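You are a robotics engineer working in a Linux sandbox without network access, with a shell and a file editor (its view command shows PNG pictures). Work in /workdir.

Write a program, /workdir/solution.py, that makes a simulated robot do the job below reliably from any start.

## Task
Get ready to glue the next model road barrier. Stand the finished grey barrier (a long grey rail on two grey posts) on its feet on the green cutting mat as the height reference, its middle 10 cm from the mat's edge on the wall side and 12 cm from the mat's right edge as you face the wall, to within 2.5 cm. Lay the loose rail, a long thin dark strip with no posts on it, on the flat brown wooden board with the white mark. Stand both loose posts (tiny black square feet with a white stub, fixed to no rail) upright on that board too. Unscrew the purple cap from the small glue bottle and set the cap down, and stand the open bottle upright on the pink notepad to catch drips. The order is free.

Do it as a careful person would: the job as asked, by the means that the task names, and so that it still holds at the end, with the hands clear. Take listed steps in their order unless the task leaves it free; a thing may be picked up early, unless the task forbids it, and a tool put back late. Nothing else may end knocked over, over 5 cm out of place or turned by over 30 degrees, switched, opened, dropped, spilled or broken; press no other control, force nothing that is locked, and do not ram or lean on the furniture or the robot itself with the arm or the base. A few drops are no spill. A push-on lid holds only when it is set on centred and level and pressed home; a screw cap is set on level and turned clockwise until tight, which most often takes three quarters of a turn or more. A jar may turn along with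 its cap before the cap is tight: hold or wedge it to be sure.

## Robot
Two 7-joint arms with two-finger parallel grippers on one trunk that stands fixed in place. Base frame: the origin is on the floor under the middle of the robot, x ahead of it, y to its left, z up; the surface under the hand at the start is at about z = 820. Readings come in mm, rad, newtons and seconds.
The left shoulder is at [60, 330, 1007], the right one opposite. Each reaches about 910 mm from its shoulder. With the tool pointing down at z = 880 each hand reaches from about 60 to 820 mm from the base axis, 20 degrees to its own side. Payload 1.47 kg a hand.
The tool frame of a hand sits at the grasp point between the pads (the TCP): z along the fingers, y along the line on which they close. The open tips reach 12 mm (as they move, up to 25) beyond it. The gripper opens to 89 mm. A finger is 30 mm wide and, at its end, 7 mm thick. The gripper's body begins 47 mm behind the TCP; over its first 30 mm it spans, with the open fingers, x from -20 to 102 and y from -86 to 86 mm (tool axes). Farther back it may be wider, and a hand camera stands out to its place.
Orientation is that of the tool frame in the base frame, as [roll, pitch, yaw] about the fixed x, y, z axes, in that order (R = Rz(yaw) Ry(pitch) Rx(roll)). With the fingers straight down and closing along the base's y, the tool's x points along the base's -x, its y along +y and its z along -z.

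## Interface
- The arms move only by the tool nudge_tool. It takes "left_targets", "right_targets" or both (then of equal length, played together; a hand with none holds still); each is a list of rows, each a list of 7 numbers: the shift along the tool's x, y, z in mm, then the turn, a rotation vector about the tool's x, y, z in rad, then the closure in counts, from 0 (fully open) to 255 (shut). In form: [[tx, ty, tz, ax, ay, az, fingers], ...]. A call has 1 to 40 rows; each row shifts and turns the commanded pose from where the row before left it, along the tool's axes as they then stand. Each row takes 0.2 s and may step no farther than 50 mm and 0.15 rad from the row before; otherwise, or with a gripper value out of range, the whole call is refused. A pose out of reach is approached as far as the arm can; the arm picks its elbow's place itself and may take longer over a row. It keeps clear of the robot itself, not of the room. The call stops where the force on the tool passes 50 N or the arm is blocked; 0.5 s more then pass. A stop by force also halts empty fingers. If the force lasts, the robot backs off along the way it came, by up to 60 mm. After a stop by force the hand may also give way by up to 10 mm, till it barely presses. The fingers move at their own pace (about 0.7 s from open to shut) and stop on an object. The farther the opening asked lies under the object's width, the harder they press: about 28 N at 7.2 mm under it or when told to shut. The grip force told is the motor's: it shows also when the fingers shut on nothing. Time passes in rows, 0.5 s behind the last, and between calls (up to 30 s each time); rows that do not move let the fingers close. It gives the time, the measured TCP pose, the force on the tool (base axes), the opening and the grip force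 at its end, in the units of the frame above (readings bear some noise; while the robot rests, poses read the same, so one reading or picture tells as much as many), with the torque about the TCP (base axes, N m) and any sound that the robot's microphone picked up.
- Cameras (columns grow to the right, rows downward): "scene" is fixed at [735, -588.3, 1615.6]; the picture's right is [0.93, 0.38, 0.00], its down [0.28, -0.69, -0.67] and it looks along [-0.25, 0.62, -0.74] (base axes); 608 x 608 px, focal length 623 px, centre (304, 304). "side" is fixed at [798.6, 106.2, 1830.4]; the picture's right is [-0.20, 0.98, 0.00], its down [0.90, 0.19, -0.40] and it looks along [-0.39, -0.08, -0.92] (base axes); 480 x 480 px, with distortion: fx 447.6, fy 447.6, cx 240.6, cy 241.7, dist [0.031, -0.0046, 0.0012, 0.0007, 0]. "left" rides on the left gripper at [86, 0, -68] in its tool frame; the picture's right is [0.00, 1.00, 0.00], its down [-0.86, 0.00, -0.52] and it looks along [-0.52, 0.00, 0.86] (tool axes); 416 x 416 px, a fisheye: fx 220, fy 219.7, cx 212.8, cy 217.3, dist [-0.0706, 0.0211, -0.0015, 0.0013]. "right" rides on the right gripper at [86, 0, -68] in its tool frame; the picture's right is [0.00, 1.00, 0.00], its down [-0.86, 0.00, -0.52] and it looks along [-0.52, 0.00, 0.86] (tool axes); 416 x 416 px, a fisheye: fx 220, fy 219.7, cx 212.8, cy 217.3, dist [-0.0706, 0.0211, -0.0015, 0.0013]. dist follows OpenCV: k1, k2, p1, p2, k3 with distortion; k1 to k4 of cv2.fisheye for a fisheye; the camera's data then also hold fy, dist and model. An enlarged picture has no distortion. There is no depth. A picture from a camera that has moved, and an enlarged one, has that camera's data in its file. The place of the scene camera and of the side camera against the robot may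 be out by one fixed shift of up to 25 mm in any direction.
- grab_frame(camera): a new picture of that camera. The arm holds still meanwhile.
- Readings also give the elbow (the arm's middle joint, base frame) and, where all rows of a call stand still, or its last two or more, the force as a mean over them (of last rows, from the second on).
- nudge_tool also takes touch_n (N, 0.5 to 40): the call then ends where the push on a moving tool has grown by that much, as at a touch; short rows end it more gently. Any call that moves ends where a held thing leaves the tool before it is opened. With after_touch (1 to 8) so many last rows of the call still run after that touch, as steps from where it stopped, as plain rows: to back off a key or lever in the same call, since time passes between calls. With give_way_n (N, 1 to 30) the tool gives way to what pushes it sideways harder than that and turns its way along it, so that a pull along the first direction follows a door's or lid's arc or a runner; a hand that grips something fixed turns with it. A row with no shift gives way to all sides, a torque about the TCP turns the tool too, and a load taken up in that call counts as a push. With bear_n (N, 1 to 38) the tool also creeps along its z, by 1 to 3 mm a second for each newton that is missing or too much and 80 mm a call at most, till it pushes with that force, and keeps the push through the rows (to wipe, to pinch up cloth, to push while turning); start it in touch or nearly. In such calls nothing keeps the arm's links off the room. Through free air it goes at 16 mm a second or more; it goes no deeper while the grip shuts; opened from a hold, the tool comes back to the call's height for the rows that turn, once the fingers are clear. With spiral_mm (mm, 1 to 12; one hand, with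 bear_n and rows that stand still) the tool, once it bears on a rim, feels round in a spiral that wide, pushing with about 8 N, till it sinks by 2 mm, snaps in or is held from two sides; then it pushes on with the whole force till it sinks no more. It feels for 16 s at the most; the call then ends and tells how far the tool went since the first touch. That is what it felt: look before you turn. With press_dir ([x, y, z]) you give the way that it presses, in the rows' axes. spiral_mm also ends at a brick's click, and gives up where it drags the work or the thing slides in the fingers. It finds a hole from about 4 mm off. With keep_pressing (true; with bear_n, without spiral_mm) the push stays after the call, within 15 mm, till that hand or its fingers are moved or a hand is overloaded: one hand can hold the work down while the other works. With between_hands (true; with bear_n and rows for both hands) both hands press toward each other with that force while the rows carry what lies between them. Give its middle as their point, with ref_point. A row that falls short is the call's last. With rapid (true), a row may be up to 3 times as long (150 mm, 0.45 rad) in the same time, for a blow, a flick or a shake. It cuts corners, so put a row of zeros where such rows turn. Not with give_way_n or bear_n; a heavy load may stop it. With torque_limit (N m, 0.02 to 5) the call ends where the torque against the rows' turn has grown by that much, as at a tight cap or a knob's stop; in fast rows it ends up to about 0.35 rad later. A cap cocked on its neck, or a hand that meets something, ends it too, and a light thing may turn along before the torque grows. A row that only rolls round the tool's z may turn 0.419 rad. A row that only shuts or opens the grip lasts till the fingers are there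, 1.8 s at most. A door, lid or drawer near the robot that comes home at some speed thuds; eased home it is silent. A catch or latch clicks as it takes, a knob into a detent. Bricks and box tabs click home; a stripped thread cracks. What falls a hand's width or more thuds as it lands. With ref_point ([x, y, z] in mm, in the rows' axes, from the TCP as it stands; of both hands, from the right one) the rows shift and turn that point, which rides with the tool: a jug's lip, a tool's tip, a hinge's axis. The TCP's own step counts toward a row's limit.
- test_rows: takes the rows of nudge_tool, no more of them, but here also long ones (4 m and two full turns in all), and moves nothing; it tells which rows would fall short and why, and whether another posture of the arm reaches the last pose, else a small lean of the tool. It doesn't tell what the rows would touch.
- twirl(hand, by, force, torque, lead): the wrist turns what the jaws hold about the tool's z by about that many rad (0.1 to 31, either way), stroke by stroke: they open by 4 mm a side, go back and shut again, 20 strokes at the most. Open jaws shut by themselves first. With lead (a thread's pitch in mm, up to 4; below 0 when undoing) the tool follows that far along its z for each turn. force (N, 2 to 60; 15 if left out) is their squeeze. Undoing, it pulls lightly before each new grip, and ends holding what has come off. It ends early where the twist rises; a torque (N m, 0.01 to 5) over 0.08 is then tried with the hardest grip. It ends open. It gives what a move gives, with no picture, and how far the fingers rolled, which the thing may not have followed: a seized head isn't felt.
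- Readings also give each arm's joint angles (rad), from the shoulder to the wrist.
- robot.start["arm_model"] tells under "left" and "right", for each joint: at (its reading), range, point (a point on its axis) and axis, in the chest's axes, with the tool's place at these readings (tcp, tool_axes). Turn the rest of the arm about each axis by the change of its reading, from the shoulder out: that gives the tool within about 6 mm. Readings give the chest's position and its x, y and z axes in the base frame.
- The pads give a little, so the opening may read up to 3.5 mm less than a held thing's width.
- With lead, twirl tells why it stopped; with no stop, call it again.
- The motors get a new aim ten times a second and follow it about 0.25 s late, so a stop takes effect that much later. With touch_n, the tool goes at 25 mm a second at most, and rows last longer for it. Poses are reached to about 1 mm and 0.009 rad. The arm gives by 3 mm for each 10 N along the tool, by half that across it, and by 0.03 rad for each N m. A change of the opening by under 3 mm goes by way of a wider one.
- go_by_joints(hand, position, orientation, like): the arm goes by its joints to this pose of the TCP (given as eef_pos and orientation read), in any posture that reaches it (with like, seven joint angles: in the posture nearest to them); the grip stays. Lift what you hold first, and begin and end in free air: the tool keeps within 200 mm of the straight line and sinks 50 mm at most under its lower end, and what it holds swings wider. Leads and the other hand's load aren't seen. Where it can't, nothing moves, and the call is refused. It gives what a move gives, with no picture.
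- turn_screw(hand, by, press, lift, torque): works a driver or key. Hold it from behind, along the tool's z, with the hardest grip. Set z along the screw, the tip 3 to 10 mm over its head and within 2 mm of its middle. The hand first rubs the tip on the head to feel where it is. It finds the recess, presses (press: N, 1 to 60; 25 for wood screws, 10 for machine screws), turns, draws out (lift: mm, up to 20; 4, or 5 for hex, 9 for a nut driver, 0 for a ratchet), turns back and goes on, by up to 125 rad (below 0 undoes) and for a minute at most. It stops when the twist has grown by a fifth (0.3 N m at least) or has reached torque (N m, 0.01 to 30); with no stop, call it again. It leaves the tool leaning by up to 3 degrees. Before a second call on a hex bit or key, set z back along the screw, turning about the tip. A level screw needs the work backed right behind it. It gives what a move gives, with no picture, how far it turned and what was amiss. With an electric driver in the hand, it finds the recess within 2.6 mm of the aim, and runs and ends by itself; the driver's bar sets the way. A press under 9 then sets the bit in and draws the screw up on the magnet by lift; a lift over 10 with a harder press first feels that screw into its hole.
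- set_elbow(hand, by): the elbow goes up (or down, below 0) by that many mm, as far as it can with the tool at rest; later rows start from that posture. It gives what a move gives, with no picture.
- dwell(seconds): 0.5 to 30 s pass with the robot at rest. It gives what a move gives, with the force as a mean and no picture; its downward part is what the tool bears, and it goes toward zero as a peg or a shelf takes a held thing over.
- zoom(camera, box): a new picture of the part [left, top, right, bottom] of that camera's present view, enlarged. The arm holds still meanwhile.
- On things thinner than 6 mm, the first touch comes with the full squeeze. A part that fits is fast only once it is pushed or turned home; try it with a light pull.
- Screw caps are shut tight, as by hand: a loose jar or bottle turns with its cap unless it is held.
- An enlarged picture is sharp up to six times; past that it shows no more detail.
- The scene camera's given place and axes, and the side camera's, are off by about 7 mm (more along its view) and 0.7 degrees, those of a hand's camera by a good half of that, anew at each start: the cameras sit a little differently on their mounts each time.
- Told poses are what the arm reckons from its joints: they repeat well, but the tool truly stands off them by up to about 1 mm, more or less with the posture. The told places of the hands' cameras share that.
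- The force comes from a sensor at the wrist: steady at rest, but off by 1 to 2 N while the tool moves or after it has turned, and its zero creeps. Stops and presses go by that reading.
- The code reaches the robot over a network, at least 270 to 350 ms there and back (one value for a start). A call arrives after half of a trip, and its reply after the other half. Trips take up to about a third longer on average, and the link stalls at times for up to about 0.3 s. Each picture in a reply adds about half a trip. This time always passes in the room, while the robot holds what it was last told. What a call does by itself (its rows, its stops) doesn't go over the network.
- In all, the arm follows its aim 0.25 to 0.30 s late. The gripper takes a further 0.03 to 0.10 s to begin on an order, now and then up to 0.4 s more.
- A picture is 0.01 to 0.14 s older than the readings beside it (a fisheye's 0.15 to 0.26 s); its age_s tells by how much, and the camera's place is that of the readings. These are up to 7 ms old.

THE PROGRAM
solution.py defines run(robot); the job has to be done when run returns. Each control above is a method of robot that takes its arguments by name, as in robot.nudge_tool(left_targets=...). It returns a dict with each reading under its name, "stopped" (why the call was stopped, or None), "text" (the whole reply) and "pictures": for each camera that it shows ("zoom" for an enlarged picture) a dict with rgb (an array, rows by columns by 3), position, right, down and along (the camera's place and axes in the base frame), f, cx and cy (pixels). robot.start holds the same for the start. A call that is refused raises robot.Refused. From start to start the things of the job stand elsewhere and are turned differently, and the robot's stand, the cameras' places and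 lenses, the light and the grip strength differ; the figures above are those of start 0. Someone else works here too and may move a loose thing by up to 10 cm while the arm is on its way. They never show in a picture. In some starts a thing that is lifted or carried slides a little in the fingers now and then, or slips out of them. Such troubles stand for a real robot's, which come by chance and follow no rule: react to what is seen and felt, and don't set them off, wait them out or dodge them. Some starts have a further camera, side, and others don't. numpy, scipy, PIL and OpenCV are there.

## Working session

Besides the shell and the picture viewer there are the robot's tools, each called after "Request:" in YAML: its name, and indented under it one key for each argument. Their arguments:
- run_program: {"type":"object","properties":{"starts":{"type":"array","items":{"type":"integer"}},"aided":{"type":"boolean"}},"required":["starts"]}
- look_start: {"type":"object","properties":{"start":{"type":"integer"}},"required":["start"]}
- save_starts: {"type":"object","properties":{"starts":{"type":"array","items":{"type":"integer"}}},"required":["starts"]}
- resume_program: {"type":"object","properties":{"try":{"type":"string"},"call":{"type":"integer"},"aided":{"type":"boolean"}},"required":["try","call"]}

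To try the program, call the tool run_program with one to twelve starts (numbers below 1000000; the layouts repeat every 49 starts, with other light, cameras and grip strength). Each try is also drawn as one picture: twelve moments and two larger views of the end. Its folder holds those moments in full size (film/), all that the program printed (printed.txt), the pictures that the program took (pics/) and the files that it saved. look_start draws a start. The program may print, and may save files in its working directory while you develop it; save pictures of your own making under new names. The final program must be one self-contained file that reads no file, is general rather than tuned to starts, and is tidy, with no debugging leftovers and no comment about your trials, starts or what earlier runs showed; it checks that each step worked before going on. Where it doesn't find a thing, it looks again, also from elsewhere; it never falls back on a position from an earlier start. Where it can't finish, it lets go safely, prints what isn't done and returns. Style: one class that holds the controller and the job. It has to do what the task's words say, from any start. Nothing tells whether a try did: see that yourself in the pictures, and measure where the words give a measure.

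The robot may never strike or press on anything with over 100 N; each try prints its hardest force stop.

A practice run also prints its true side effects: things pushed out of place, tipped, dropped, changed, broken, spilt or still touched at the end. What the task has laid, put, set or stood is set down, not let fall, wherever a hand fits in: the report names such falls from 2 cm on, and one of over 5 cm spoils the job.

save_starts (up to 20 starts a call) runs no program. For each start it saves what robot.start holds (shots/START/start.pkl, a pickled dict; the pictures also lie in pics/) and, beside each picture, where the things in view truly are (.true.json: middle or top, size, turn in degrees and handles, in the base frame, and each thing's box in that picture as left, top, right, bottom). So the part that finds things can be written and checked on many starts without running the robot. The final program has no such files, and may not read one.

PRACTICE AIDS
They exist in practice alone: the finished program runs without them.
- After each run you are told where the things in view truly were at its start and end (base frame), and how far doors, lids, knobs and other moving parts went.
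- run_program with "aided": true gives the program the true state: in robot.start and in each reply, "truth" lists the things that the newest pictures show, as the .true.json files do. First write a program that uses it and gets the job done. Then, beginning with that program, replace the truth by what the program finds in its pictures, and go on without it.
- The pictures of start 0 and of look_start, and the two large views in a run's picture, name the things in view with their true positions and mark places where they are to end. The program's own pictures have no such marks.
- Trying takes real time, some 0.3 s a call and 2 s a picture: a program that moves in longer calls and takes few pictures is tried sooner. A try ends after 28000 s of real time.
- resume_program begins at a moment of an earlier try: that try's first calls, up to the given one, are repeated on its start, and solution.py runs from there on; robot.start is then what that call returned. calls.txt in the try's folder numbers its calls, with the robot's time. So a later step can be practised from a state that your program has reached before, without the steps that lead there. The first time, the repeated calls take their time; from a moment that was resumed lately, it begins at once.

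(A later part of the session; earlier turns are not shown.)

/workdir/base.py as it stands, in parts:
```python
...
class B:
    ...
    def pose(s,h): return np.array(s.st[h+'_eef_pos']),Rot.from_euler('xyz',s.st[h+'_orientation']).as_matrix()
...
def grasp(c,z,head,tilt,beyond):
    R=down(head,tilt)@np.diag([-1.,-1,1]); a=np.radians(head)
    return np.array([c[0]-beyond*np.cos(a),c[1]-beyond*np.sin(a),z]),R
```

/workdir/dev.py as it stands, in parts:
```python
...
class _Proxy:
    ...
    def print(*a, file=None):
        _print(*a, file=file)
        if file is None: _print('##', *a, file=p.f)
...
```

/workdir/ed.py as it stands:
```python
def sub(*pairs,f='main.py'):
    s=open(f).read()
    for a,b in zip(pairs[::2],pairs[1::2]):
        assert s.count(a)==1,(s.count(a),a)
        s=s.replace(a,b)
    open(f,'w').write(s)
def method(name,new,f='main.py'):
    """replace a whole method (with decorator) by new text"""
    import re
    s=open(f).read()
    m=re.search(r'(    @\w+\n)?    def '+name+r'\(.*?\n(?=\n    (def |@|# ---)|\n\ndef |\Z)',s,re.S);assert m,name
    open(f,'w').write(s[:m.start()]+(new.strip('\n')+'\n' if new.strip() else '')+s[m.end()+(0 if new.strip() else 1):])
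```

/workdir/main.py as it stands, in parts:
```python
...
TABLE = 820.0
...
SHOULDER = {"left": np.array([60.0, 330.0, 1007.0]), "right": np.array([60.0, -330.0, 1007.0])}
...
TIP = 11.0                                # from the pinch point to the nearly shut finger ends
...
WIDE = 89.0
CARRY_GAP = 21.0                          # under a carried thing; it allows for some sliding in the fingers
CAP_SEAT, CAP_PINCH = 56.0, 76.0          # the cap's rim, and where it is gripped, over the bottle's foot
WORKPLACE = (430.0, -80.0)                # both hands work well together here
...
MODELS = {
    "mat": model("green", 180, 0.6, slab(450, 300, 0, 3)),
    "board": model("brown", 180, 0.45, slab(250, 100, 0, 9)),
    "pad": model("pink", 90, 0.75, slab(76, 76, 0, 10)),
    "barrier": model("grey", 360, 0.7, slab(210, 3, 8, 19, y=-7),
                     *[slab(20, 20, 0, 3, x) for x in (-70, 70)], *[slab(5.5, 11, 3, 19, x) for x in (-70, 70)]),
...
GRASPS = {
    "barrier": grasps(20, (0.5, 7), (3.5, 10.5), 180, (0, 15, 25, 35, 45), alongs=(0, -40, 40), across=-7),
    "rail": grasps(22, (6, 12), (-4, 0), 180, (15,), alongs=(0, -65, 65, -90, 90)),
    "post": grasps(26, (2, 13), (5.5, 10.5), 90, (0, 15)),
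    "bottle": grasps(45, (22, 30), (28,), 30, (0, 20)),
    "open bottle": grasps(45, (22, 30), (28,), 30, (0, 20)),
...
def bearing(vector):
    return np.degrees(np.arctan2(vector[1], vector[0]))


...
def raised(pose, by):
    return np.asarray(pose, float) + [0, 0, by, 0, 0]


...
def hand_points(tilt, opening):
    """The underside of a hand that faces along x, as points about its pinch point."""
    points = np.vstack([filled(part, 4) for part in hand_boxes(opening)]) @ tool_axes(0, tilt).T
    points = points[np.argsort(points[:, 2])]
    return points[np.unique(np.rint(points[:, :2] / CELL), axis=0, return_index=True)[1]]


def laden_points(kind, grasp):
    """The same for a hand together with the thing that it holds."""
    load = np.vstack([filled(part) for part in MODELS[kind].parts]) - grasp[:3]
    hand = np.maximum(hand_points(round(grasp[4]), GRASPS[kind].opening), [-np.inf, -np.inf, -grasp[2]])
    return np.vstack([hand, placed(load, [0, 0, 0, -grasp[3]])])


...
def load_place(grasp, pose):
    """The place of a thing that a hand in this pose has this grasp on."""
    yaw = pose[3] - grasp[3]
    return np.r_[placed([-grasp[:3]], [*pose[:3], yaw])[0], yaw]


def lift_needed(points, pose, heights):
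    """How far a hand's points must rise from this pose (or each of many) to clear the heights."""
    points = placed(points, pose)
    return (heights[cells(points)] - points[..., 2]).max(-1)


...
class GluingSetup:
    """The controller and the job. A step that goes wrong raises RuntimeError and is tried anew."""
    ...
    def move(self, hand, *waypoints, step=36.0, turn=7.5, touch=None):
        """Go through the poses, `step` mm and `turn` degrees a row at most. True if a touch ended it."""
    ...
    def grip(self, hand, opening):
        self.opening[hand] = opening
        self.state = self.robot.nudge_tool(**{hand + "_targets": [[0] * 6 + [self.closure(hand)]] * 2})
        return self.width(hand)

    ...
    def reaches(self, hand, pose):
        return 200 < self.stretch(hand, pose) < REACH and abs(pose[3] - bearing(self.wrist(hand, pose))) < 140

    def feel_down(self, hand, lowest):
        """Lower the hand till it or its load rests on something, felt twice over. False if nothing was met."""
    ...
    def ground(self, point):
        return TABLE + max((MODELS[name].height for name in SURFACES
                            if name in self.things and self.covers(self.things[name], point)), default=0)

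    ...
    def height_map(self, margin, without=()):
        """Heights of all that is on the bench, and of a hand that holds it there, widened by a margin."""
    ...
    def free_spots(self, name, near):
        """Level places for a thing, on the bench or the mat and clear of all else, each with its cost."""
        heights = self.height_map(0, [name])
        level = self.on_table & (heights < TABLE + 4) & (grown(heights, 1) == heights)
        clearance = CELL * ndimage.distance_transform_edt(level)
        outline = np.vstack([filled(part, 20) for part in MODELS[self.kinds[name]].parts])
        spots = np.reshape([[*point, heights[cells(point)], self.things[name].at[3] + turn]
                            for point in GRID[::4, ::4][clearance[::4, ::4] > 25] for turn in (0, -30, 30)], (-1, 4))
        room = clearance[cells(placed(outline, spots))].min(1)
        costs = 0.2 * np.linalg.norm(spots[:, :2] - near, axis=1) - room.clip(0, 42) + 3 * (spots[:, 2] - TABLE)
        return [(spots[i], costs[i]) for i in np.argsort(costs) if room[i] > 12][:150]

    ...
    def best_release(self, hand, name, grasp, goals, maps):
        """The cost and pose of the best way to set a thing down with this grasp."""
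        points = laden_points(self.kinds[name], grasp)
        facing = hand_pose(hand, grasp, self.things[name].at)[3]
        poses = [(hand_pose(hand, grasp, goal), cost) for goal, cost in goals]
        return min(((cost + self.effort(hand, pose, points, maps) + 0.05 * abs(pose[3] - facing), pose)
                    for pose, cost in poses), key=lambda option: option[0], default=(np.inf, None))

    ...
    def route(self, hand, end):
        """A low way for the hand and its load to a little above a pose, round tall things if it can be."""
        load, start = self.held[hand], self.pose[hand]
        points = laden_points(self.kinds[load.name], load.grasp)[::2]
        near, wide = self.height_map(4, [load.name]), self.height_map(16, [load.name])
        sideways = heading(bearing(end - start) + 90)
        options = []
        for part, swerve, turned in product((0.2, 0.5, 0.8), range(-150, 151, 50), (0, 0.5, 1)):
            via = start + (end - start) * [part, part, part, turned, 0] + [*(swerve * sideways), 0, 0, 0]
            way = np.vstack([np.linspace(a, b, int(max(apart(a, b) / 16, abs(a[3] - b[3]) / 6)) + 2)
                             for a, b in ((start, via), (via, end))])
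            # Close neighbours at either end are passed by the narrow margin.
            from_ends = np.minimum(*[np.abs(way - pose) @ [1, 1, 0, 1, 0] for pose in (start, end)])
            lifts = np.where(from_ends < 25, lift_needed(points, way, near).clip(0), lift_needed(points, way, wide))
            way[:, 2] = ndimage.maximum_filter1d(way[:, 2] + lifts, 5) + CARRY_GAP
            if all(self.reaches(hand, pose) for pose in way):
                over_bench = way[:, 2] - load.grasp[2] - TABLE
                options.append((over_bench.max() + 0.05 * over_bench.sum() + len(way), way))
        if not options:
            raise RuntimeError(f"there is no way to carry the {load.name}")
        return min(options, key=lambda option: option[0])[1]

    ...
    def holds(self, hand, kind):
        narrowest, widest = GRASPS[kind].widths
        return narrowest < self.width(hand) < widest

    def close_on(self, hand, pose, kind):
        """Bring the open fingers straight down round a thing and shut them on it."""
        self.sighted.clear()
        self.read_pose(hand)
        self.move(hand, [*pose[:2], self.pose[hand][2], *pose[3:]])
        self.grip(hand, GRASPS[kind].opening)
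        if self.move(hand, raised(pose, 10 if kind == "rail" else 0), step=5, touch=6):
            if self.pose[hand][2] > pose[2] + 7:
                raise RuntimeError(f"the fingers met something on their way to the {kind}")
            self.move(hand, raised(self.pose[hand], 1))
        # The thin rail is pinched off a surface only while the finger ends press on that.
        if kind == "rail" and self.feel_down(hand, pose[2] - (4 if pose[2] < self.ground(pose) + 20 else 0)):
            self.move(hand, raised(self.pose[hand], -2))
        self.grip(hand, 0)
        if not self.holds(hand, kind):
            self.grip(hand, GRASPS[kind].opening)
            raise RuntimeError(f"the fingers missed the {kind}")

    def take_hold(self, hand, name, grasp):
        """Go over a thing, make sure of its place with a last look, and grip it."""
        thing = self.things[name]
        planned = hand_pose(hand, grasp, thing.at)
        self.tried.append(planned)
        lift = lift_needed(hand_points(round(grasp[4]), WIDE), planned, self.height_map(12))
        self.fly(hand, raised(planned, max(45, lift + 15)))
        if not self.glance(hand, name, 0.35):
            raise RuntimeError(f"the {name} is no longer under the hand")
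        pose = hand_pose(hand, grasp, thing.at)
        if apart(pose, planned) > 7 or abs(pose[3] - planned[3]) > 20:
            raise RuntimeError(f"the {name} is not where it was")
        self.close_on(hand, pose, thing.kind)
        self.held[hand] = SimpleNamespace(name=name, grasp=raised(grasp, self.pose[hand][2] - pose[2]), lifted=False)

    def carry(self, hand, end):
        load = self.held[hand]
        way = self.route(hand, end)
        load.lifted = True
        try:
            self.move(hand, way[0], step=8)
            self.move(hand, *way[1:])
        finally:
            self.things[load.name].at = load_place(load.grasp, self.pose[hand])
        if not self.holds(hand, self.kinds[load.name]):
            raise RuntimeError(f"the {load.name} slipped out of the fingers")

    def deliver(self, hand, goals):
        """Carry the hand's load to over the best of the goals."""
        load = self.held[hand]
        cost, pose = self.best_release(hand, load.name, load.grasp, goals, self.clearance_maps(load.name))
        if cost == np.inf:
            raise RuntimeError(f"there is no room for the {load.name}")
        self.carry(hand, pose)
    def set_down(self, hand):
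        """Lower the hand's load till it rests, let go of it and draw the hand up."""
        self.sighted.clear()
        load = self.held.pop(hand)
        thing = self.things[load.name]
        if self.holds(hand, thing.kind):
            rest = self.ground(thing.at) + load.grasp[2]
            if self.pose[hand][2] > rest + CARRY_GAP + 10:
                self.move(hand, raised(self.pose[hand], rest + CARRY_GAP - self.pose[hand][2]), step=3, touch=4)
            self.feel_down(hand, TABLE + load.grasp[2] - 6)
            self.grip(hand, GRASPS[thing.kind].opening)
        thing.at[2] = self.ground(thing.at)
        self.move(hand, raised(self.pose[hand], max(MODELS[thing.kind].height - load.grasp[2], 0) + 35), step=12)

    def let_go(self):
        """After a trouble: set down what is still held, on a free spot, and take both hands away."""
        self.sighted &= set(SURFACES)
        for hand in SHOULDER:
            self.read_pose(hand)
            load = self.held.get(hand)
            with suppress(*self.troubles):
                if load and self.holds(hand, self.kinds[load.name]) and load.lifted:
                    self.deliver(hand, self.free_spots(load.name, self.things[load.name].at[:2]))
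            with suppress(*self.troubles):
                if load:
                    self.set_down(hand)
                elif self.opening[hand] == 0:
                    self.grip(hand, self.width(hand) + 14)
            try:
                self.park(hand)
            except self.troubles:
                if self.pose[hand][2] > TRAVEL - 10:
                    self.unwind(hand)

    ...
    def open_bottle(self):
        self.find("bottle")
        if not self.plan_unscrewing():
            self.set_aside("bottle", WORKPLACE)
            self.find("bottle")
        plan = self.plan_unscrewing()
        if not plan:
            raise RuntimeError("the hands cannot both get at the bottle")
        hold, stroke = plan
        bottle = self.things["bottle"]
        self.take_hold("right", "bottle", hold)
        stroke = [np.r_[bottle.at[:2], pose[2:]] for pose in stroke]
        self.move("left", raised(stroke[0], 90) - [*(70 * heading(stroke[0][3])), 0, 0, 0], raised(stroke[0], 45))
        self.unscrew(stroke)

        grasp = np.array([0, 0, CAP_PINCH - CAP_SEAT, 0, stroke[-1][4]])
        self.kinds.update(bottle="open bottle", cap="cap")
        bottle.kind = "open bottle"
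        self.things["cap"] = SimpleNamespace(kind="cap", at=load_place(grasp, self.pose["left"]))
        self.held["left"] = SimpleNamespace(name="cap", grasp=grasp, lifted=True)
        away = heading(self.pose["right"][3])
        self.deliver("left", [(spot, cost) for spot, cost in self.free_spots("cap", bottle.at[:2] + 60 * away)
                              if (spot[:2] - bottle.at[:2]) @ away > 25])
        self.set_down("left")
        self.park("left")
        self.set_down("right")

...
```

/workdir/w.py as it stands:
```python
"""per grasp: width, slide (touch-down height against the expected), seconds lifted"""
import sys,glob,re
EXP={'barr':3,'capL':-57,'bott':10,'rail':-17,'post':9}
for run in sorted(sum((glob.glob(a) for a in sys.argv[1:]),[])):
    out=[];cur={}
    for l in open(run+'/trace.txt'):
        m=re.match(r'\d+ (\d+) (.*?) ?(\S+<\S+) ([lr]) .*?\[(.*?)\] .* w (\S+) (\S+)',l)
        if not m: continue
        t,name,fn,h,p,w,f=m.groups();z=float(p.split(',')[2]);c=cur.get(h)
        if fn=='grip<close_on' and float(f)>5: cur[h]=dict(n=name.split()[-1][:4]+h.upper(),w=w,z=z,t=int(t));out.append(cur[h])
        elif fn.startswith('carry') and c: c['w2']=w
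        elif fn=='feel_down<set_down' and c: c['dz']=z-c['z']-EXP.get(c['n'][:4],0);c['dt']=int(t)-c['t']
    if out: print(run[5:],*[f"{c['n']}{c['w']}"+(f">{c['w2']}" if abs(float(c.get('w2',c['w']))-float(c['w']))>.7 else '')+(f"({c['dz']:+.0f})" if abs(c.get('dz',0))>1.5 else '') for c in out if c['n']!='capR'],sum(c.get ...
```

View /workdir/runs/018_start24/film.png

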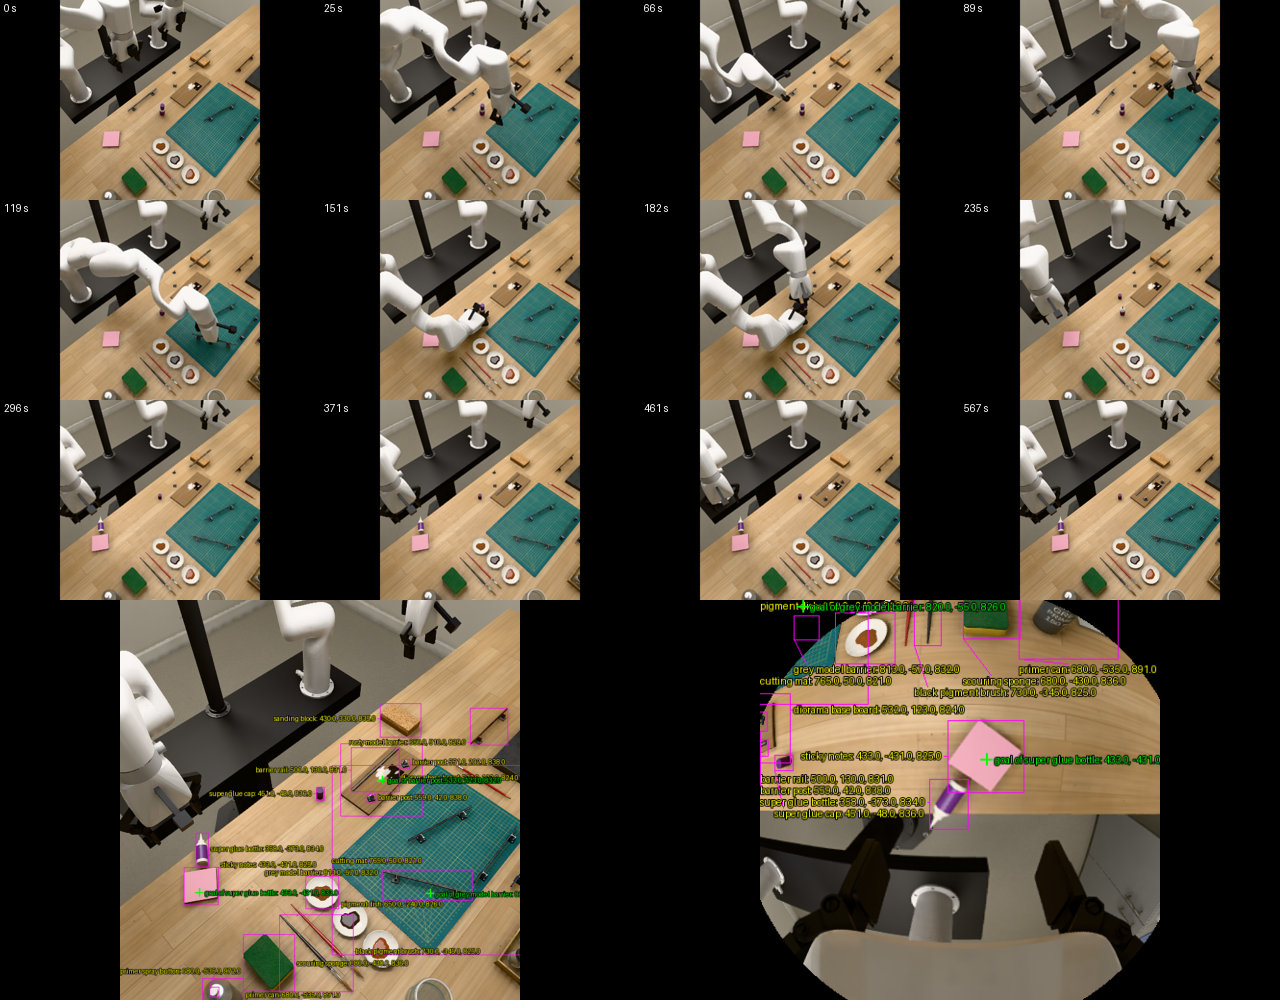

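```bash
cd /workdir && cp main.py my/main_v5.py && cat > e7.py <<'EOF'
from ed import *
sub('''CARRY_GAP = 21.0                          # under a carried thing; it allows for some sliding in the fingers
''','''SKIM_GAP = 8.0                            # under a carried thing, till it has to rise over something
CARRY_GAP = 20.0                          # from then on; it allows for some sliding in the fingers
''',
'''        """A low way for the hand and its load to a little above a pose, round tall things if it can be."""''',
'''        """A low way for the hand's load to a little above a pose, in legs that end before each thing to be cleared."""''',
'''            way[:, 2] = ndimage.maximum_filter1d(way[:, 2] + lifts, 5) + CARRY_GAP
            if all(self.reaches(hand, pose) for pose in way):
                over_bench = way[:, 2] - load.grasp[2] - TABLE
                options.append((over_bench.max() + 0.05 * over_bench.sum() + len(way), way))
''','''            lowest = way[:, 2] + lifts
            way[:, 2] = ndimage.maximum_filter1d(lowest, 3)
            risen = np.maximum.accumulate(way[:, 2]) > TABLE + load.grasp[2] + 2
            way[:, 2] += np.where(risen, CARRY_GAP, SKIM_GAP) + load.sag
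            if all(self.reaches(hand, pose) for pose in way):
                over_bench = way[:, 2] - load.grasp[2] - TABLE
                legs = np.split(way, np.union1d([1], 1 + np.flatnonzero(np.diff(lowest) > 2)))
                options.append((over_bench.max() + 0.05 * over_bench.sum() + len(way), legs))
''',
'''        self.held[hand] = SimpleNamespace(name=name, grasp=raised(grasp, self.pose[hand][2] - pose[2]), lifted=False)
''','''        grasp = raised(grasp, self.pose[hand][2] - pose[2])
        self.held[hand] = SimpleNamespace(name=name, grasp=grasp, lifted=False, sag=0)
''',
'''SimpleNamespace(name="cap", grasp=grasp, lifted=True)''','''SimpleNamespace(name="cap", grasp=grasp, lifted=True, sag=0)''',
'''    def close_on(self, hand, pose, kind):''','''    def empty(self, hand):
        return self.opening[hand] > 0 or self.width(hand) < 0.5

    def close_on(self, hand, pose, kind):''',
'''        if self.holds(hand, thing.kind):
            rest = self.ground(thing.at) + load.grasp[2]
''','''        if not self.empty(hand):
            rest = self.ground(thing.at) + load.grasp[2] + load.sag
''',
'''if load and self.holds(hand, self.kinds[load.name]) and load.lifted:''','''if load and load.lifted and not self.empty(hand):''',
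'''points = laden_points(self.kinds[load.name], load.grasp)[::2]''','''points = laden_points(self.things[load.name].kind, load.grasp)[::2]''',
'''points = laden_points(self.kinds[name], grasp)''','''points = laden_points(self.things[name].kind, grasp)''',
'''for part in MODELS[self.kinds[name]].parts])''','''for part in MODELS[self.things[name].kind].parts])''')
method('carry','''
    def carry(self, hand, end):
        """Take the hand's load to a little above a pose, and feel on the way whether it is still held as it was."""
        load, width = self.held[hand], self.width(hand)
        thing = self.things[load.name]
        for leg in self.route(hand, end):
            step = 24 if load.lifted else 8
            load.lifted = True
            try:
                self.move(hand, *leg, step=step)
            finally:
                thing.at = load_place(load.grasp, self.pose[hand])
            if self.empty(hand):
                raise RuntimeError(f"the {load.name} slipped out of the fingers")
            if self.width(hand) < min(width - 2, GRASPS[thing.kind].widths[0]):
                load.sag = min(thing.at[2] - TABLE, MODELS[thing.kind].height - load.grasp[2] + TIP)
                raise RuntimeError(f"the {load.name} has slid down in the fingers")
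''')
EOF
python e7.py && cat > drop.py <<'EOF'


_rng = np.random.default_rng(); _left = dict(DROPS)
_carry = GluingSetup.carry
def _dropping(self, hand, end):
    load = self.held[hand]; thing = self.things[load.name]
    if _left.get(load.name, 0) <= 0 or not -5 < load.grasp[4] < 50: return _carry(self, hand, end)
    _left[load.name] -= 1
    way = np.vstack(self.route(hand, end)); load.lifted = True
    if MODE == 'topple' and load.name not in ('barrier', 'rail'):
        H = self.height_map(10, [load.name]); opts = []
        for spot, cost in self.free_spots(load.name, thing.at[:2])[:60]:
            for f in range(-120, 121, 15):
                p = np.r_[spot[:2], spot[2] + max(load.grasp[2], 24), bearing(spot[:3] - SHOULDER[hand]) + f, 60]
                if self.reaches(hand, p) and self.reaches(hand, raised(p, 40) * [1, 1, 1, 1, 0]) and abs(f) < 80 and lift_needed(hand_points(60, 45), p, H) < 0: opts.append(p)
        p = opts[_rng.integers(len(opts))]
        _carry(self, hand, np.r_[p[:4], load.grasp[4]])
        self.move(hand, raised(p, 12)); self.feel_down(hand, p[2] - 12)
        self.grip(hand, GRASPS[thing.kind].opening); self.move(hand, raised(p, 60))
        raise RuntimeError(f"test topple {load.name}")
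    n = int(_rng.integers(1, max(2, len(way) - 3)))
    if MODE != 'any' and load.name != 'cap':
        g = [self.ground(load_place(load.grasp, p)) for p in way]; e = np.flatnonzero(np.diff(g))
        if len(e): n = max(1, e[0] + int(_rng.integers(0, 2)))
    self.move(hand, way[0], step=8)
    real = self.closure; count = [0]
    def closure(h):
        count[0] += 1
        return 255 - 2.87 * GRASPS[thing.kind].opening if count[0] >= n else real(h)
    self.closure = closure
    try: self.move(hand, *way[1:n + 4])
    finally: del self.closure
    thing.at = load_place(load.grasp, self.pose[hand])
    self.opening[hand] = GRASPS[thing.kind].opening
    raise RuntimeError(f"test drop {load.name}")
GluingSetup.carry = _dropping
EOF
cat main.py dev.py > solution.py
```

```text
(no output)
```

Request:
run_program:
  starts: [24,9,17,67,56,5]
  aided: true

```text
start 24: the program ran to its end; ended at 394 s after 183 calls; force stops 0; side effects: none; picture: runs/019_start24/film.png
truly, at the start (base frame, mm): grey model barrier middle [404.0, -125.0, 829.0], turned -90.0 degrees; cutting mat middle [765.0, 50.0, 821.0], turned -90.0 degrees; barrier rail middle [430.0, 330.0, 852.0], turned -90.0 degrees; diorama base board middle [532.0, 123.0, 824.0], turned 93.0 degrees; super glue bottle middle [530.0, -110.0, 862.0], turned -90.0 degrees; sticky notes middle [456.0, -383.0, 825.0], turned 47.0 degrees; barrier post middle [379.0, 146.0, 829.0], turned -169.0 degrees; barrier post middle [451.0, 75.0, 829.0], turned 43.0 degrees; super glue cap middle [530.0, -110.0, 892.0], turned -90.0 degrees; sanding block middle [430.0, 330.0, 835.0], turned 0.0 degrees; pigment dish middle [650.0, -240.0, 826.0], turned -90.0 degrees
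truly, at the end (base frame, mm): grey model barrier middle [816.0, -58.0, 832.0], turned -150.0 degrees; cutting mat middle [765.0, 50.0, 821.0], turned -90.0 degrees; barrier rail middle [507.0, 120.0, 831.0], turned -88.0 degrees; diorama base board middle [532.0, 123.0, 824.0], turned 93.0 degrees; super glue bottle middle [457.0, -385.0, 872.0], turned -122.0 degrees; sticky notes middle [456.0, -383.0, 825.0], turned 47.0 degrees; barrier post middle [558.0, 43.0, 838.0], turned 152.0 degrees; barrier post middle [550.0, 202.0, 838.0], turned 63.0 degrees; sanding block middle [430.0, 330.0, 835.0], turned 0.0 degrees; primer spray button middle [680.0, -535.0, 972.0], slid to -0.0 (shut 0.0, open 3.0); rusty model barrier middle [650.0, 510.0, 829.0], turned -90.0 degrees; primer can middle [680.0, -535.0, 891.0], turned -90.0 degrees; scouring sponge middle [680.0, -430.0, 836.0]; pigment dish middle [650.0, -240.0, 826.0], turned -90.0 degrees; super glue cap middle [451.0, -47.0, 836.0], turned -165.0 degrees; pencil middle [740.0, 315.0, 824.0], turned 2.0 degrees
truly, parts that move: primer spray button slides from 0 (shut) to 3 (open) mm: -0 at the start, -0 to -0 on the way, -0 at the end; height gauge head slides from 0 (shut) to 95 (open) mm: 60 at the start, 60 to 60 on the way, 60 at the end
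Everything is in its place.

start 9: the program ran to its end; ended at 393 s after 173 calls; force stops 0; side effects: none; picture: runs/019_start9/film.png
truly, at the start (base frame, mm): grey model barrier middle [640.0, -243.0, 829.0], turned -90.0 degrees; cutting mat middle [815.0, 0.0, 821.0], turned -90.0 degrees; barrier rail middle [480.0, 280.0, 852.0], turned -90.0 degrees; diorama base board middle [590.0, 50.0, 824.0], turned -90.0 degrees; super glue bottle middle [580.0, -160.0, 862.0], turned -90.0 degrees; sticky notes middle [469.0, -377.0, 825.0], turned -62.0 degrees; barrier post middle [450.0, 105.0, 829.0], turned -38.0 degrees; barrier post middle [480.0, -59.0, 829.0], turned 19.0 degrees; super glue cap middle [580.0, -160.0, 892.0], turned -90.0 degrees; sanding block middle [480.0, 280.0, 835.0], turned 0.0 degrees
truly, at the end (base frame, mm): grey model barrier middle [865.0, -107.0, 832.0], turned -140.0 degrees; cutting mat middle [815.0, 0.0, 821.0], turned -90.0 degrees; barrier rail middle [564.0, 53.0, 831.0], turned -89.0 degrees; diorama base board middle [590.0, 50.0, 824.0], turned -90.0 degrees; super glue bottle middle [471.0, -379.0, 872.0], turned -95.0 degrees; sticky notes middle [469.0, -377.0, 825.0], turned -62.0 degrees; barrier post middle [609.0, 131.0, 838.0], turned -29.0 degrees; barrier post middle [612.0, -30.0, 838.0], turned 19.0 degrees; sanding block middle [480.0, 280.0, 835.0], turned 0.0 degrees; super glue cap middle [500.0, -127.0, 836.0], turned -110.0 degrees; rusty model barrier middle [700.0, 460.0, 829.0], turned -90.0 degrees; pigment dish middle [700.0, -290.0, 826.0], turned -90.0 degrees; scouring sponge middle [730.0, -480.0, 836.0]; primer can middle [730.0, -585.0, 891.0],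 turned -90.0 degrees
truly, parts that move: primer spray button slides from 0 (shut) to 3 (open) mm: -0 at the start, -0 to -0 on the way, -0 at the end; height gauge head slides from 0 (shut) to 95 (open) mm: 60 at the start, 60 to 60 on the way, 60 at the end
Everything is in its place.

start 17: the program ran to its end; ended at 372 s after 173 calls; force stops 0; side effects: none; picture: runs/019_start17/film.png
truly, at the start (base frame, mm): grey model barrier middle [371.0, -123.0, 829.0], turned -90.0 degrees; cutting mat middle [765.0, 50.0, 821.0], turned -90.0 degrees; barrier rail middle [430.0, 330.0, 852.0], turned -90.0 degrees; diorama base board middle [540.0, 100.0, 824.0], turned -90.0 degrees; super glue bottle middle [530.0, -110.0, 862.0], turned -90.0 degrees; sticky notes middle [552.0, -213.0, 825.0], turned 98.0 degrees; barrier post middle [385.0, 129.0, 829.0], turned -110.0 degrees; barrier post middle [462.0, 1.0, 829.0], turned -146.0 degrees; super glue cap middle [530.0, -110.0, 892.0], turned -90.0 degrees; sanding block middle [430.0, 330.0, 835.0], turned 0.0 degrees; pigment dish middle [650.0, -240.0, 826.0], turned -90.0 degrees
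truly, at the end (base frame, mm): grey model barrier middle [811.0, -56.0, 832.0], turned -150.0 degrees; cutting mat middle [765.0, 50.0, 821.0], turned -90.0 degrees; barrier rail middle [514.0, 99.0, 831.0], turned -90.0 degrees; diorama base board middle [540.0, 100.0, 824.0], turned -90.0 degrees; super glue bottle middle [553.0, -213.0, 872.0], turned -102.0 degrees; sticky notes middle [552.0, -213.0, 825.0], turned 98.0 degrees; barrier post middle [561.0, 179.0, 838.0], turned -119.0 degrees; barrier post middle [560.0, 19.0, 838.0], turned -149.0 degrees; sanding block middle [430.0, 330.0, 835.0], turned 0.0 degrees; rusty model barrier middle [650.0, 510.0, 829.0], turned -90.0 degrees; primer can middle [680.0, -535.0, 891.0], turned -90.0 degrees; scouring sponge middle [680.0, -430.0, 836.0]; pigment dish middle [650.0, -240.0, 826.0], turned -90.0 degrees; super glue cap middle [452.0, -80.0, 836.0], turned -165.0 degrees; pencil middle [740.0, 315.0, 824.0], turned 2.0 degrees; black pigment brush middle [730.0, -345.0, 825.0], turned 0.0 degrees
truly, parts that move: primer spray button slides from 0 (shut) to 3 (open) mm: -0 at the start, -0 to -0 on the way, -0 at the end; height gauge head slides from 0 (shut) to 95 (open) mm: 60 at the start, 60 to 60 on the way, 60 at the end
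Everything is in its place.

start 67: the program ran to its end; ended at 379 s after 185 calls; force stops 0; side effects: none; picture: runs/019_start67/film.png
truly, at the start (base frame, mm): grey model barrier middle [501.0, -140.0, 829.0], turned -90.0 degrees; cutting mat middle [815.0, 0.0, 821.0], turned -90.0 degrees; barrier rail middle [480.0, 280.0, 852.0], turned -90.0 degrees; diorama base board middle [588.0, 104.0, 824.0], turned 85.0 degrees; super glue bottle middle [580.0, -160.0, 862.0], turned -90.0 degrees; sticky notes middle [587.0, -329.0, 825.0], turned -132.0 degrees; barrier post middle [478.0, 97.0, 829.0], turned -2.0 degrees; barrier post middle [402.0, 15.0, 829.0], turned 164.0 degrees; sanding block middle [480.0, 280.0, 835.0], turned 0.0 degrees; super glue cap middle [580.0, -160.0, 892.0], turned -90.0 degrees
truly, at the end (base frame, mm): grey model barrier middle [869.0, -107.0, 832.0], turned -152.0 degrees; cutting mat middle [815.0, 0.0, 821.0], turned -90.0 degrees; barrier rail middle [561.0, 105.0, 831.0], turned -95.0 degrees; diorama base board middle [588.0, 104.0, 824.0], turned 85.0 degrees; super glue bottle middle [589.0, -329.0, 872.0], turned -81.0 degrees; sticky notes middle [587.0, -329.0, 825.0], turned -132.0 degrees; barrier post middle [594.0, 24.0, 838.0], turned -4.0 degrees; barrier post middle [616.0, 184.0, 838.0], turned 176.0 degrees; sanding block middle [480.0, 280.0, 835.0], turned 0.0 degrees; rusty model barrier middle [700.0, 460.0, 829.0], turned -90.0 degrees; primer spray button middle [730.0, -585.0, 972.0], slid to -0.0 (shut 0.0, open 3.0); pigment dish middle [700.0, -290.0, 826.0], turned -90.0 degrees; scouring sponge middle [730.0, -480.0, 836.0]; primer can middle [730.0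, -585.0, 891.0], turned -90.0 degrees; super glue cap middle [563.0, -79.0, 836.0], turned -130.0 degrees
truly, parts that move: primer spray button slides from 0 (shut) to 3 (open) mm: -0 at the start, -0 to -0 on the way, -0 at the end
Trouble: the left hand fell short of its aim
Everything is in its place.

start 56: the program ran to its end; ended at 385 s after 182 calls; force stops 0; side effects: none; picture: runs/019_start56/film.png
truly, at the start (base frame, mm): grey model barrier middle [496.0, -215.0, 829.0], turned -90.0 degrees; cutting mat middle [815.0, 0.0, 821.0], turned -90.0 degrees; barrier rail middle [480.0, 280.0, 852.0], turned -90.0 degrees; diorama base board middle [597.0, 98.0, 824.0], turned 97.0 degrees; super glue bottle middle [580.0, -160.0, 862.0], turned -90.0 degrees; sticky notes middle [546.0, -440.0, 825.0], turned -15.0 degrees; barrier post middle [491.0, 68.0, 829.0], turned -39.0 degrees; barrier post middle [421.0, 11.0, 829.0], turned 123.0 degrees; super glue cap middle [580.0, -160.0, 892.0], turned -90.0 degrees; sanding block middle [480.0, 280.0, 835.0], turned 0.0 degrees; pigment dish middle [700.0, -290.0, 826.0], turned -90.0 degrees
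truly, at the end (base frame, mm): grey model barrier middle [866.0, -107.0, 832.0], turned -150.0 degrees; cutting mat middle [815.0, 0.0, 821.0], turned -90.0 degrees; barrier rail middle [573.0, 96.0, 831.0], turned -82.0 degrees; diorama base board middle [598.0, 98.0, 824.0], turned 97.0 degrees; super glue bottle middle [548.0, -441.0, 872.0], turned -94.0 degrees; sticky notes middle [546.0, -440.0, 825.0], turned -15.0 degrees; barrier post middle [606.0, 180.0, 838.0], turned -22.0 degrees; barrier post middle [630.0, 20.0, 838.0], turned 128.0 degrees; sanding block middle [480.0, 280.0, 835.0], turned 0.0 degrees; rusty model barrier middle [700.0, 460.0, 829.0], turned -90.0 degrees; primer spray button middle [730.0, -585.0, 972.0], slid to -0.0 (shut 0.0, open 3.0); pigment dish middle [700.0, -290.0, 826.0], turned -90.0 degrees; super glue cap middle [529.0, -96.0, 836.0], turned -109.0 degrees; scouring sponge middle [730.0, -480.0, 836.0]; primer can middle [730.0, -585.0, 891.0], turned -90.0 degrees
truly, parts that move: primer spray button slides from 0 (shut) to 3 (open) mm: -0 at the start, -0 to -0 on the way, -0 at the end; height gauge head slides from 0 (shut) to 95 (open) mm: 60 at the start, 60 to 60 on the way, 60 at the end
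Trouble: the first post is not where it was
Everything is in its place.

start 5: the program ran to its end; ended at 418 s after 193 calls; force stops 0; side effects: none; picture: runs/019_start5/film.png
truly, at the start (base frame, mm): grey model barrier middle [463.0, -285.0, 829.0], turned -90.0 degrees; cutting mat middle [765.0, 0.0, 821.0], turned -90.0 degrees; barrier rail middle [430.0, 280.0, 852.0], turned -90.0 degrees; diorama base board middle [540.0, 50.0, 824.0], turned -90.0 degrees; super glue bottle middle [530.0, -160.0, 862.0], turned -90.0 degrees; sticky notes middle [394.0, -399.0, 825.0], turned -166.0 degrees; barrier post middle [422.0, 52.0, 829.0], turned 166.0 degrees; barrier post middle [352.0, -59.0, 829.0], turned -123.0 degrees; super glue cap middle [530.0, -160.0, 892.0], turned -90.0 degrees; sanding block middle [430.0, 280.0, 835.0], turned 0.0 degrees; pigment dish middle [650.0, -290.0, 826.0], turned -90.0 degrees
truly, at the end (base frame, mm): grey model barrier middle [816.0, -106.0, 832.0], turned -150.0 degrees; cutting mat middle [765.0, 0.0, 821.0], turned -90.0 degrees; barrier rail middle [514.0, 53.0, 831.0], turned -89.0 degrees; diorama base board middle [541.0, 50.0, 824.0], turned -90.0 degrees; super glue bottle middle [396.0, -399.0, 872.0], turned -88.0 degrees; sticky notes middle [394.0, -399.0, 825.0], turned -166.0 degrees; barrier post middle [559.0, 131.0, 838.0], turned 153.0 degrees; barrier post middle [561.0, -29.0, 838.0], turned -119.0 degrees; sanding block middle [430.0, 280.0, 835.0], turned 0.0 degrees; rusty model barrier middle [650.0, 460.0, 829.0], turned -90.0 degrees; primer spray button middle [680.0, -585.0, 972.0], slid to -0.0 (shut 0.0, open 3.0); pigment dish middle [650.0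, -290.0, 826.0], turned -90.0 degrees; super glue cap middle [452.0, -110.0, 836.0], turned -109.0 degrees; scouring sponge middle [680.0, -480.0, 836.0]; primer can middle [680.0, -585.0, 891.0], turned -90.0 degrees; black pigment brush middle [730.0, -395.0, 825.0], turned 0.0 degrees
truly, parts that move: primer spray button slides from 0 (shut) to 3 (open) mm: -0 at the start, -0 to -0 on the way, -0 at the end; height gauge head slides from 0 (shut) to 95 (open) mm: 60 at the start, 60 to 60 on the way, 60 at the end
Trouble: the second post is not where it was
Everything is in its place.
```

```bash
cd /workdir && grep -B8 -A8 -E "^## .*(fell short)" runs/019_start67/trace.txt | cut -c1-330; python w.py 'runs/019*' 'runs/018*'; grep -h -E "out of reach|heard" runs/01[789]*/trace.txt | cut -c1-330; grep "carry" runs/019_start67/trace.txt | cut -c1-100
```

```text
166 345 second post grip<set_down l 2  [604.7, 23.3, 856.0, -4.3, 0.3] F [-0.1, -0.2, -0.2] w 26.5 0.2  
167 347 second post set_down<put_in_place l 4  [604.0, 23.1, 892.5, -4.3, 0.3] F [0.0, 0.2, -0.3] w 26.5 0.0  
168 349 second post fly<hover l 6  [551.7, 52.0, 959.8, -29.6, 15.0] F [0.4, 0.3, -0.6] w 88.8 0.1  
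169 second post set_elbow left fly<hover
170 second post grab_frame left glance<find
171 355 barrier fly<hover l 8  [738.4, 34.7, 960.5, -23.6, 15.1] F [0.2, 0.3, -0.1] w 88.8 0.0  
172 barrier grab_frame left glance<find
173 357 bottle rise<park l 2  [737.4, 35.6, 959.6, -23.3, 15.1] F [0.4, 0.2, 0.1] w 88.8 0.1  ['left hand out of reach, approached as far as the arm can: row 1 (row 1: joint 1 at its end (1 is at the shoulder); short by 21.0 mm and 0.0 rad)']
## Trouble: the left hand fell short of its aim
174 358  rise<park l 2  [737.6, 37.5, 969.2, -23.3, 15.2] F [0.2, 0.3, -0.1] w 88.8 0.0  ['left hand out of reach, approached as far as the arm can: row 1 (row 1: joint 1 at its end (1 is at the shoulder); short by 10.0 mm and 0.0 rad)']
175 360 bottle rise<park l 1  [728.8, 41.5, 1000.9, -23.3, 15.2] F [0.3, 0.0, 0.2] w 88.8 0.1  
176 363 bottle park<fly l 14  [398.3, 398.8, 1030.3, 0.2, 10.5] F [0.4, 0.0, -0.1] w 88.8 0.0  
177 366 bottle fly<hover r 7  [529.0, -328.4, 960.2, 0.4, 15.0] F [0.3, -0.2, 0.4] w 88.8 0.1  
178 bottle grab_frame right glance<find
179 367 rail rise<park r 2  [528.5, -328.3, 1000.1, 0.3, 15.1] F [0.6, 0.2, 0.7] w 88.8 0.0  
180 369 rail park<fly r 5  [399.9, -400.0, 1029.8, -0.1, 10.3] F [0.4, -0.1, 0.4] w 88.8 0.0  
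181 372 rail fly<hover l 11  [536.0, 127.3, 960.1, -22.9, 15.1] F [0.2, 0.0, 0.4] w 88.8 0.0  
018_start20 barrR3.3 capL20.5(-2) bottR26.7 railL10.6 postL11.2 postL11.6 115 s
018_start21 barrR3.2 capL20.0 bottR26.7 railL10.4 postL11.6 postL11.2 124 s
018_start22 barrR3.2(+3) capL20.0 bottR26.8 railL10.4(+2) postL11.2 postR6.0 119 s
018_start23 barrR3.1 capL20.3(-2) bottR26.8 railL10.4(+5) postR5.7 postL11.2 129 s
018_start24 barrR3.1>0.0 barrR3.1 capL20.3 bottR26.9>15.7 railL10.5>0.0 postL5.9(+4) postL11.2 bottR0.0 89 s
018_start25 barrR3.1 capL20.4(-2) bottR26.9 railL10.3(+2) postL5.5 postR11.5 129 s
018_start26 barrR3.2 capL20.0(-2) bottR26.8 railL10.4(+3) postL11.2 postL6.0 128 s
018_start27 barrR3.2 capL20.5 bottR26.9 railL10.3(+5) postR11.3 postL6.0 122 s
019_start17 barrR3.2(+8) capL20.3 bottR26.9 railL10.4(+2) postL6.1 postR11.2 117 s
019_start24 barrR3.1(+6) capL20.3 bottR26.9 railL10.5(+2) postL5.6 postL11.2 123 s
019_start5 barrR3.2(+2) capL20.3 bottR26.9 railL10.4(+2) postL11.5 postL6.1(+3) 132 s
019_start56 barrR3.1(+3) capL20.0(-2) bottR26.8 railL10.4(+2) postL11.2 postR6.0 126 s
019_start67 barrR3.2(+10) capL20.0(-3) bottR26.9 railL10.3(+2) postL11.3 postL11.5(+10) 126 s
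019_start9 barrR3.2 capL19.9(-3) bottR26.8 railL10.4 postL11.2 postR12.3 133 s
175 396 barrier fly<hover l 8  [735.6, 35.1, 958.6, -23.6, 14.6] F [0.2, -0.1, -0.3] w 88.8 0.0  ['left hand out of reach, approached as far as the arm can: row 7 (row 7: joint 1 at its end (1 is at the shoulder); short by 7.0 mm and 0.0 rad)']
107 262 bottle fly<hover r 5  [398.8, -377.3, 960.0, -7.8, 15.3] F [0.0, 0.0, 0.3] w 88.9 0.0  ['heard: thud']
156 354 barrier fly<hover l 7  [735.3, 31.3, 958.7, -24.1, 15.0] F [-0.4, -0.3, -0.3] w 88.8 0.0  ['left hand out of reach, approached as far as the arm can: row 6 (row 6: joint 1 at its end (1 is at the shoulder); short by 8.0 mm and 0.017 rad)']
173 357 bottle rise<park l 2  [737.4, 35.6, 959.6, -23.3, 15.1] F [0.4, 0.2, 0.1] w 88.8 0.1  ['left hand out of reach, approached as far as the arm can: row 1 (row 1: joint 1 at its end (1 is at the shoulder); short by 21.0 mm and 0.0 rad)']
174 358  rise<park l 2  [737.6, 37.5, 969.2, -23.3, 15.2] F [0.2, 0.3, -0.1] w 88.8 0.0  ['left hand out of reach, approached as far as the arm can: row 1 (row 1: joint 1 at its end (1 is at the shoulder); short by 10.0 mm and 0.0 rad)']
26 71 barrier carry<deliver r 2  [494.4, -140.0, 849.8, 90.2, 35.2] F [0.3, 0.0, -0.2] w 3.2 25.2  
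27 72 barrier carry<deliver r 2  [499.7, -130.8, 878.5, 84.7, 35.1] F [0.4, -0.1, -0.3] w 3.2 25.0  
28 73 barrier carry<deliver r 1  [505.5, -120.6, 883.7, 79.2, 35.2] F [0.3, -0.7, 0.2] w 3.2 25.5  
29 78 barrier carry<deliver r 17  [663.3, -54.2, 880.3, 30.0, 35.2] F [1.5, 0.1, 0.3] w 3.2 25.7  
30 79 barrier carry<deliver r 1  [678.3, -57.7, 888.2, 30.1, 35.1] F [0.7, 0.3, 0.6] w 3.2 25.7  
31 82 barrier carry<deliver r 12  [862.8, -96.5, 863.8, 30.1, 35.2] F [1.2, -0.1, 0.5] w 3.2 25.9  
67 163 cap carry<deliver l 6  [575.8, -157.2, 1024.3, -30.3, 28.4] F [0.1, 0.1, -0.2] w 20.0 27.3  
68 166 cap carry<deliver l 12  [561.4, -78.8, 871.3, -30.3, 28.4] F [0.0, 0.0, 0.0] w 20.0 28.2  
90 211 bottle carry<deliver r 2  [578.7, -159.7, 867.2, 0.0, -0.0] F [0.5, 0.4, -0.6] w 26.9 27.5  
91 213 bottle carry<deliver r 10  [541.7, -258.4, 885.6, 1.1, -0.1] F [-0.1, 0.4, -0.5] w 26.9 28.2 
92 215 bottle carry<deliver r 4  [573.6, -305.8, 888.3, 5.8, -0.1] F [0.0, 0.3, -0.5] w 26.9 27.9  
93 216 bottle carry<deliver r 2  [589.1, -329.4, 888.5, 8.0, -0.1] F [0.0, 0.5, -0.3] w 26.9 28.6  
120 264 rail carry<deliver l 3  [480.4, 214.4, 879.7, -90.1, 14.8] F [0.0, 0.0, -0.1] w 10.3 27.9  
121 268 rail carry<deliver l 15  [556.7, 40.5, 860.2, -94.5, 14.9] F [-0.1, 0.0, 0.1] w 10.3 27.7  
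138 297 first post carry<deliver l 2  [403.5, 16.3, 844.7, -16.7, 0.1] F [0.1, 0.2, -0.2] w 11.3 28.
139 300 first post carry<deliver l 8  [496.8, 34.9, 859.1, -9.6, -0.1] F [-0.3, 0.0, 0.0] w 11.3 27.
140 301 first post carry<deliver l 1  [506.6, 46.8, 865.0, -9.1, -0.1] F [-0.2, -0.1, -0.4] w 11.3 2
141 302 first post carry<deliver l 2  [526.6, 71.7, 867.9, -8.4, -0.1] F [0.1, 0.1, -0.3] w 11.3 28.
142 304 first post carry<deliver l 9  [616.3, 182.2, 864.4, -4.6, 0.1] F [-0.3, -0.5, 0.0] w 11.3 27
159 334 second post carry<deliver l 2  [479.4, 98.3, 845.9, -5.4, 0.3] F [0.3, 0.1, 0.2] w 11.5 27.8
160 335 second post carry<deliver l 3  [504.1, 83.9, 865.5, -5.4, 0.3] F [0.1, 0.3, 0.0] w 11.3 27.9
161 336 second post carry<deliver l 1  [516.9, 75.4, 868.8, -5.4, 0.3] F [0.6, -0.1, 0.0] w 11.3 27.
162 338 second post carry<deliver l 7  [604.6, 22.7, 866.1, -4.3, 0.3] F [-0.2, 0.3, 0.1] w 11.3 27.
```

```bash
cd /workdir && python - <<'EOF'
import pickle,numpy as np,glob
np.set_printoptions(precision=2,suppress=True,linewidth=200)
L=pickle.load(open('runs/019_start67/log.pkl','rb'))
for h in('left','right'): print(h,np.array(L[0][2]['arm_model'][h]['range']).T)
for i in list(range(160,177)):
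    n,k,o=L[i]
    if 'left_elbow' in o: print(i,n,np.array(o['left_joint angles']),o['left_elbow'],o['left_eef_pos'])
J={'left':[],'right':[]}
for r in glob.glob('runs/01[789]*'):
    L=pickle.load(open(r+'/log.pkl','rb'))
    for h in J: J[h]+=[o[h+'_joint angles'] for n,k,o in L[25:] if h+'_targets' in k]
for h in J: print(h);print(np.percentile(J[h],[0,1,5,95,99,100],axis=0))
EOF
```

```text
left [[-3.05 -2.02 -3.05 -0.05 -3.05 -1.66 -3.05]
 [ 3.05  2.06  3.05  3.16  3.05  3.11  3.05]]
right [[-3.05 -2.02 -3.05 -0.05 -3.05 -1.66 -3.05]
 [ 3.05  2.06  3.05  3.16  3.05  3.11  3.05]]
160 nudge_tool [ 2.69 -0.41 -2.1   2.01 -0.44  0.96  0.72] [207.2, 350.0, 1264.9] [504.0, 83.9, 879.5]
161 nudge_tool [ 2.75 -0.46 -2.13  1.94 -0.47  0.99  0.74] [220.0, 349.1, 1257.1] [516.8, 75.4, 882.8]
162 nudge_tool [ 3.   -0.86 -2.15  1.42 -0.73  1.25  0.83] [303.9, 321.0, 1177.0] [604.5, 22.7, 880.1]
164 nudge_tool [ 3.   -0.87 -2.16  1.43 -0.74  1.24  0.84] [305.9, 321.9, 1174.1] [604.6, 23.3, 870.0]
165 nudge_tool [ 3.   -0.87 -2.15  1.43 -0.74  1.24  0.84] [305.9, 321.9, 1174.1] [604.6, 23.3, 870.0]
166 nudge_tool [ 3.   -0.87 -2.16  1.43 -0.74  1.24  0.84] [305.9, 321.9, 1174.1] [604.6, 23.3, 870.0]
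167 nudge_tool [ 2.99 -0.83 -2.12  1.38 -0.72  1.31  0.82] [300.0, 321.0, 1182.8] [603.9, 23.1, 906.5]
168 nudge_tool [ 2.42 -0.53 -1.71  1.92 -0.69  0.96  0.46] [210.1, 393.0, 1255.9] [548.5, 53.8, 973.3]
169 set_elbow [ 2.55 -0.3  -1.94  1.95 -0.39  0.85  0.27] [174.2, 347.9, 1281.1] [548.6, 53.4, 973.5]
171 nudge_tool [ 3.06 -1.23 -1.58  0.85 -1.41  1.54  0.38] [340.0, 299.0, 1102.9] [735.1, 36.1, 974.0]
173 nudge_tool [ 3.05 -1.23 -1.58  0.87 -1.41  1.53  0.39] [340.0, 302.1, 1103.1] [734.0, 37.0, 973.1]
174 nudge_tool [ 3.06 -1.2  -1.64  0.84 -1.33  1.52  0.37] [336.9, 300.0, 1111.0] [734.3, 39.0, 982.7]
175 nudge_tool [ 3.06 -1.15 -1.62  0.83 -1.31  1.57  0.36] [331.0, 298.0, 1125.1] [725.4, 43.0, 1014.4]
176 nudge_tool [ 1.37 -1.38 -0.79  2.31 -0.99  1.83  0.73] [41.1, 613.2, 1097.9] [395.8, 398.8, 1044.1]
left
[[-0.12 -1.62 -2.88  0.83 -1.41  0.07 -2.18]
 [ 0.09 -1.24 -2.73  0.86 -1.25  0.26 -2.08]
 [ 0.29 -0.87 -2.57  0.98 -0.76  0.39 -1.96]
 [ 2.89  0.91  0.12  2.68  0.98  1.44  0.74]
 [ 3.02  0.96  0.26  2.85  1.09  1.56  1.18]
 [ 3.06  1.49  0.83  2.98  1.23  1.89  1.36]]
right
[[-0.35 -1.64 -3.02  0.82 -1.74  0.13 -2.63]
 [-0.26 -1.26 -2.81  0.84 -0.86  0.37 -2.54]
 [ 0.02 -0.8  -2.61  0.89 -0.52  0.58 -2.39]
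 [ 2.71  1.05  0.17  2.67  1.16  1.28  0.63]
 [ 3.03  1.21  0.62  2.85  1.42  1.37  0.8 ]
 [ 3.06  1.31  0.65  2.92  1.66  1.55  2.11]]
```

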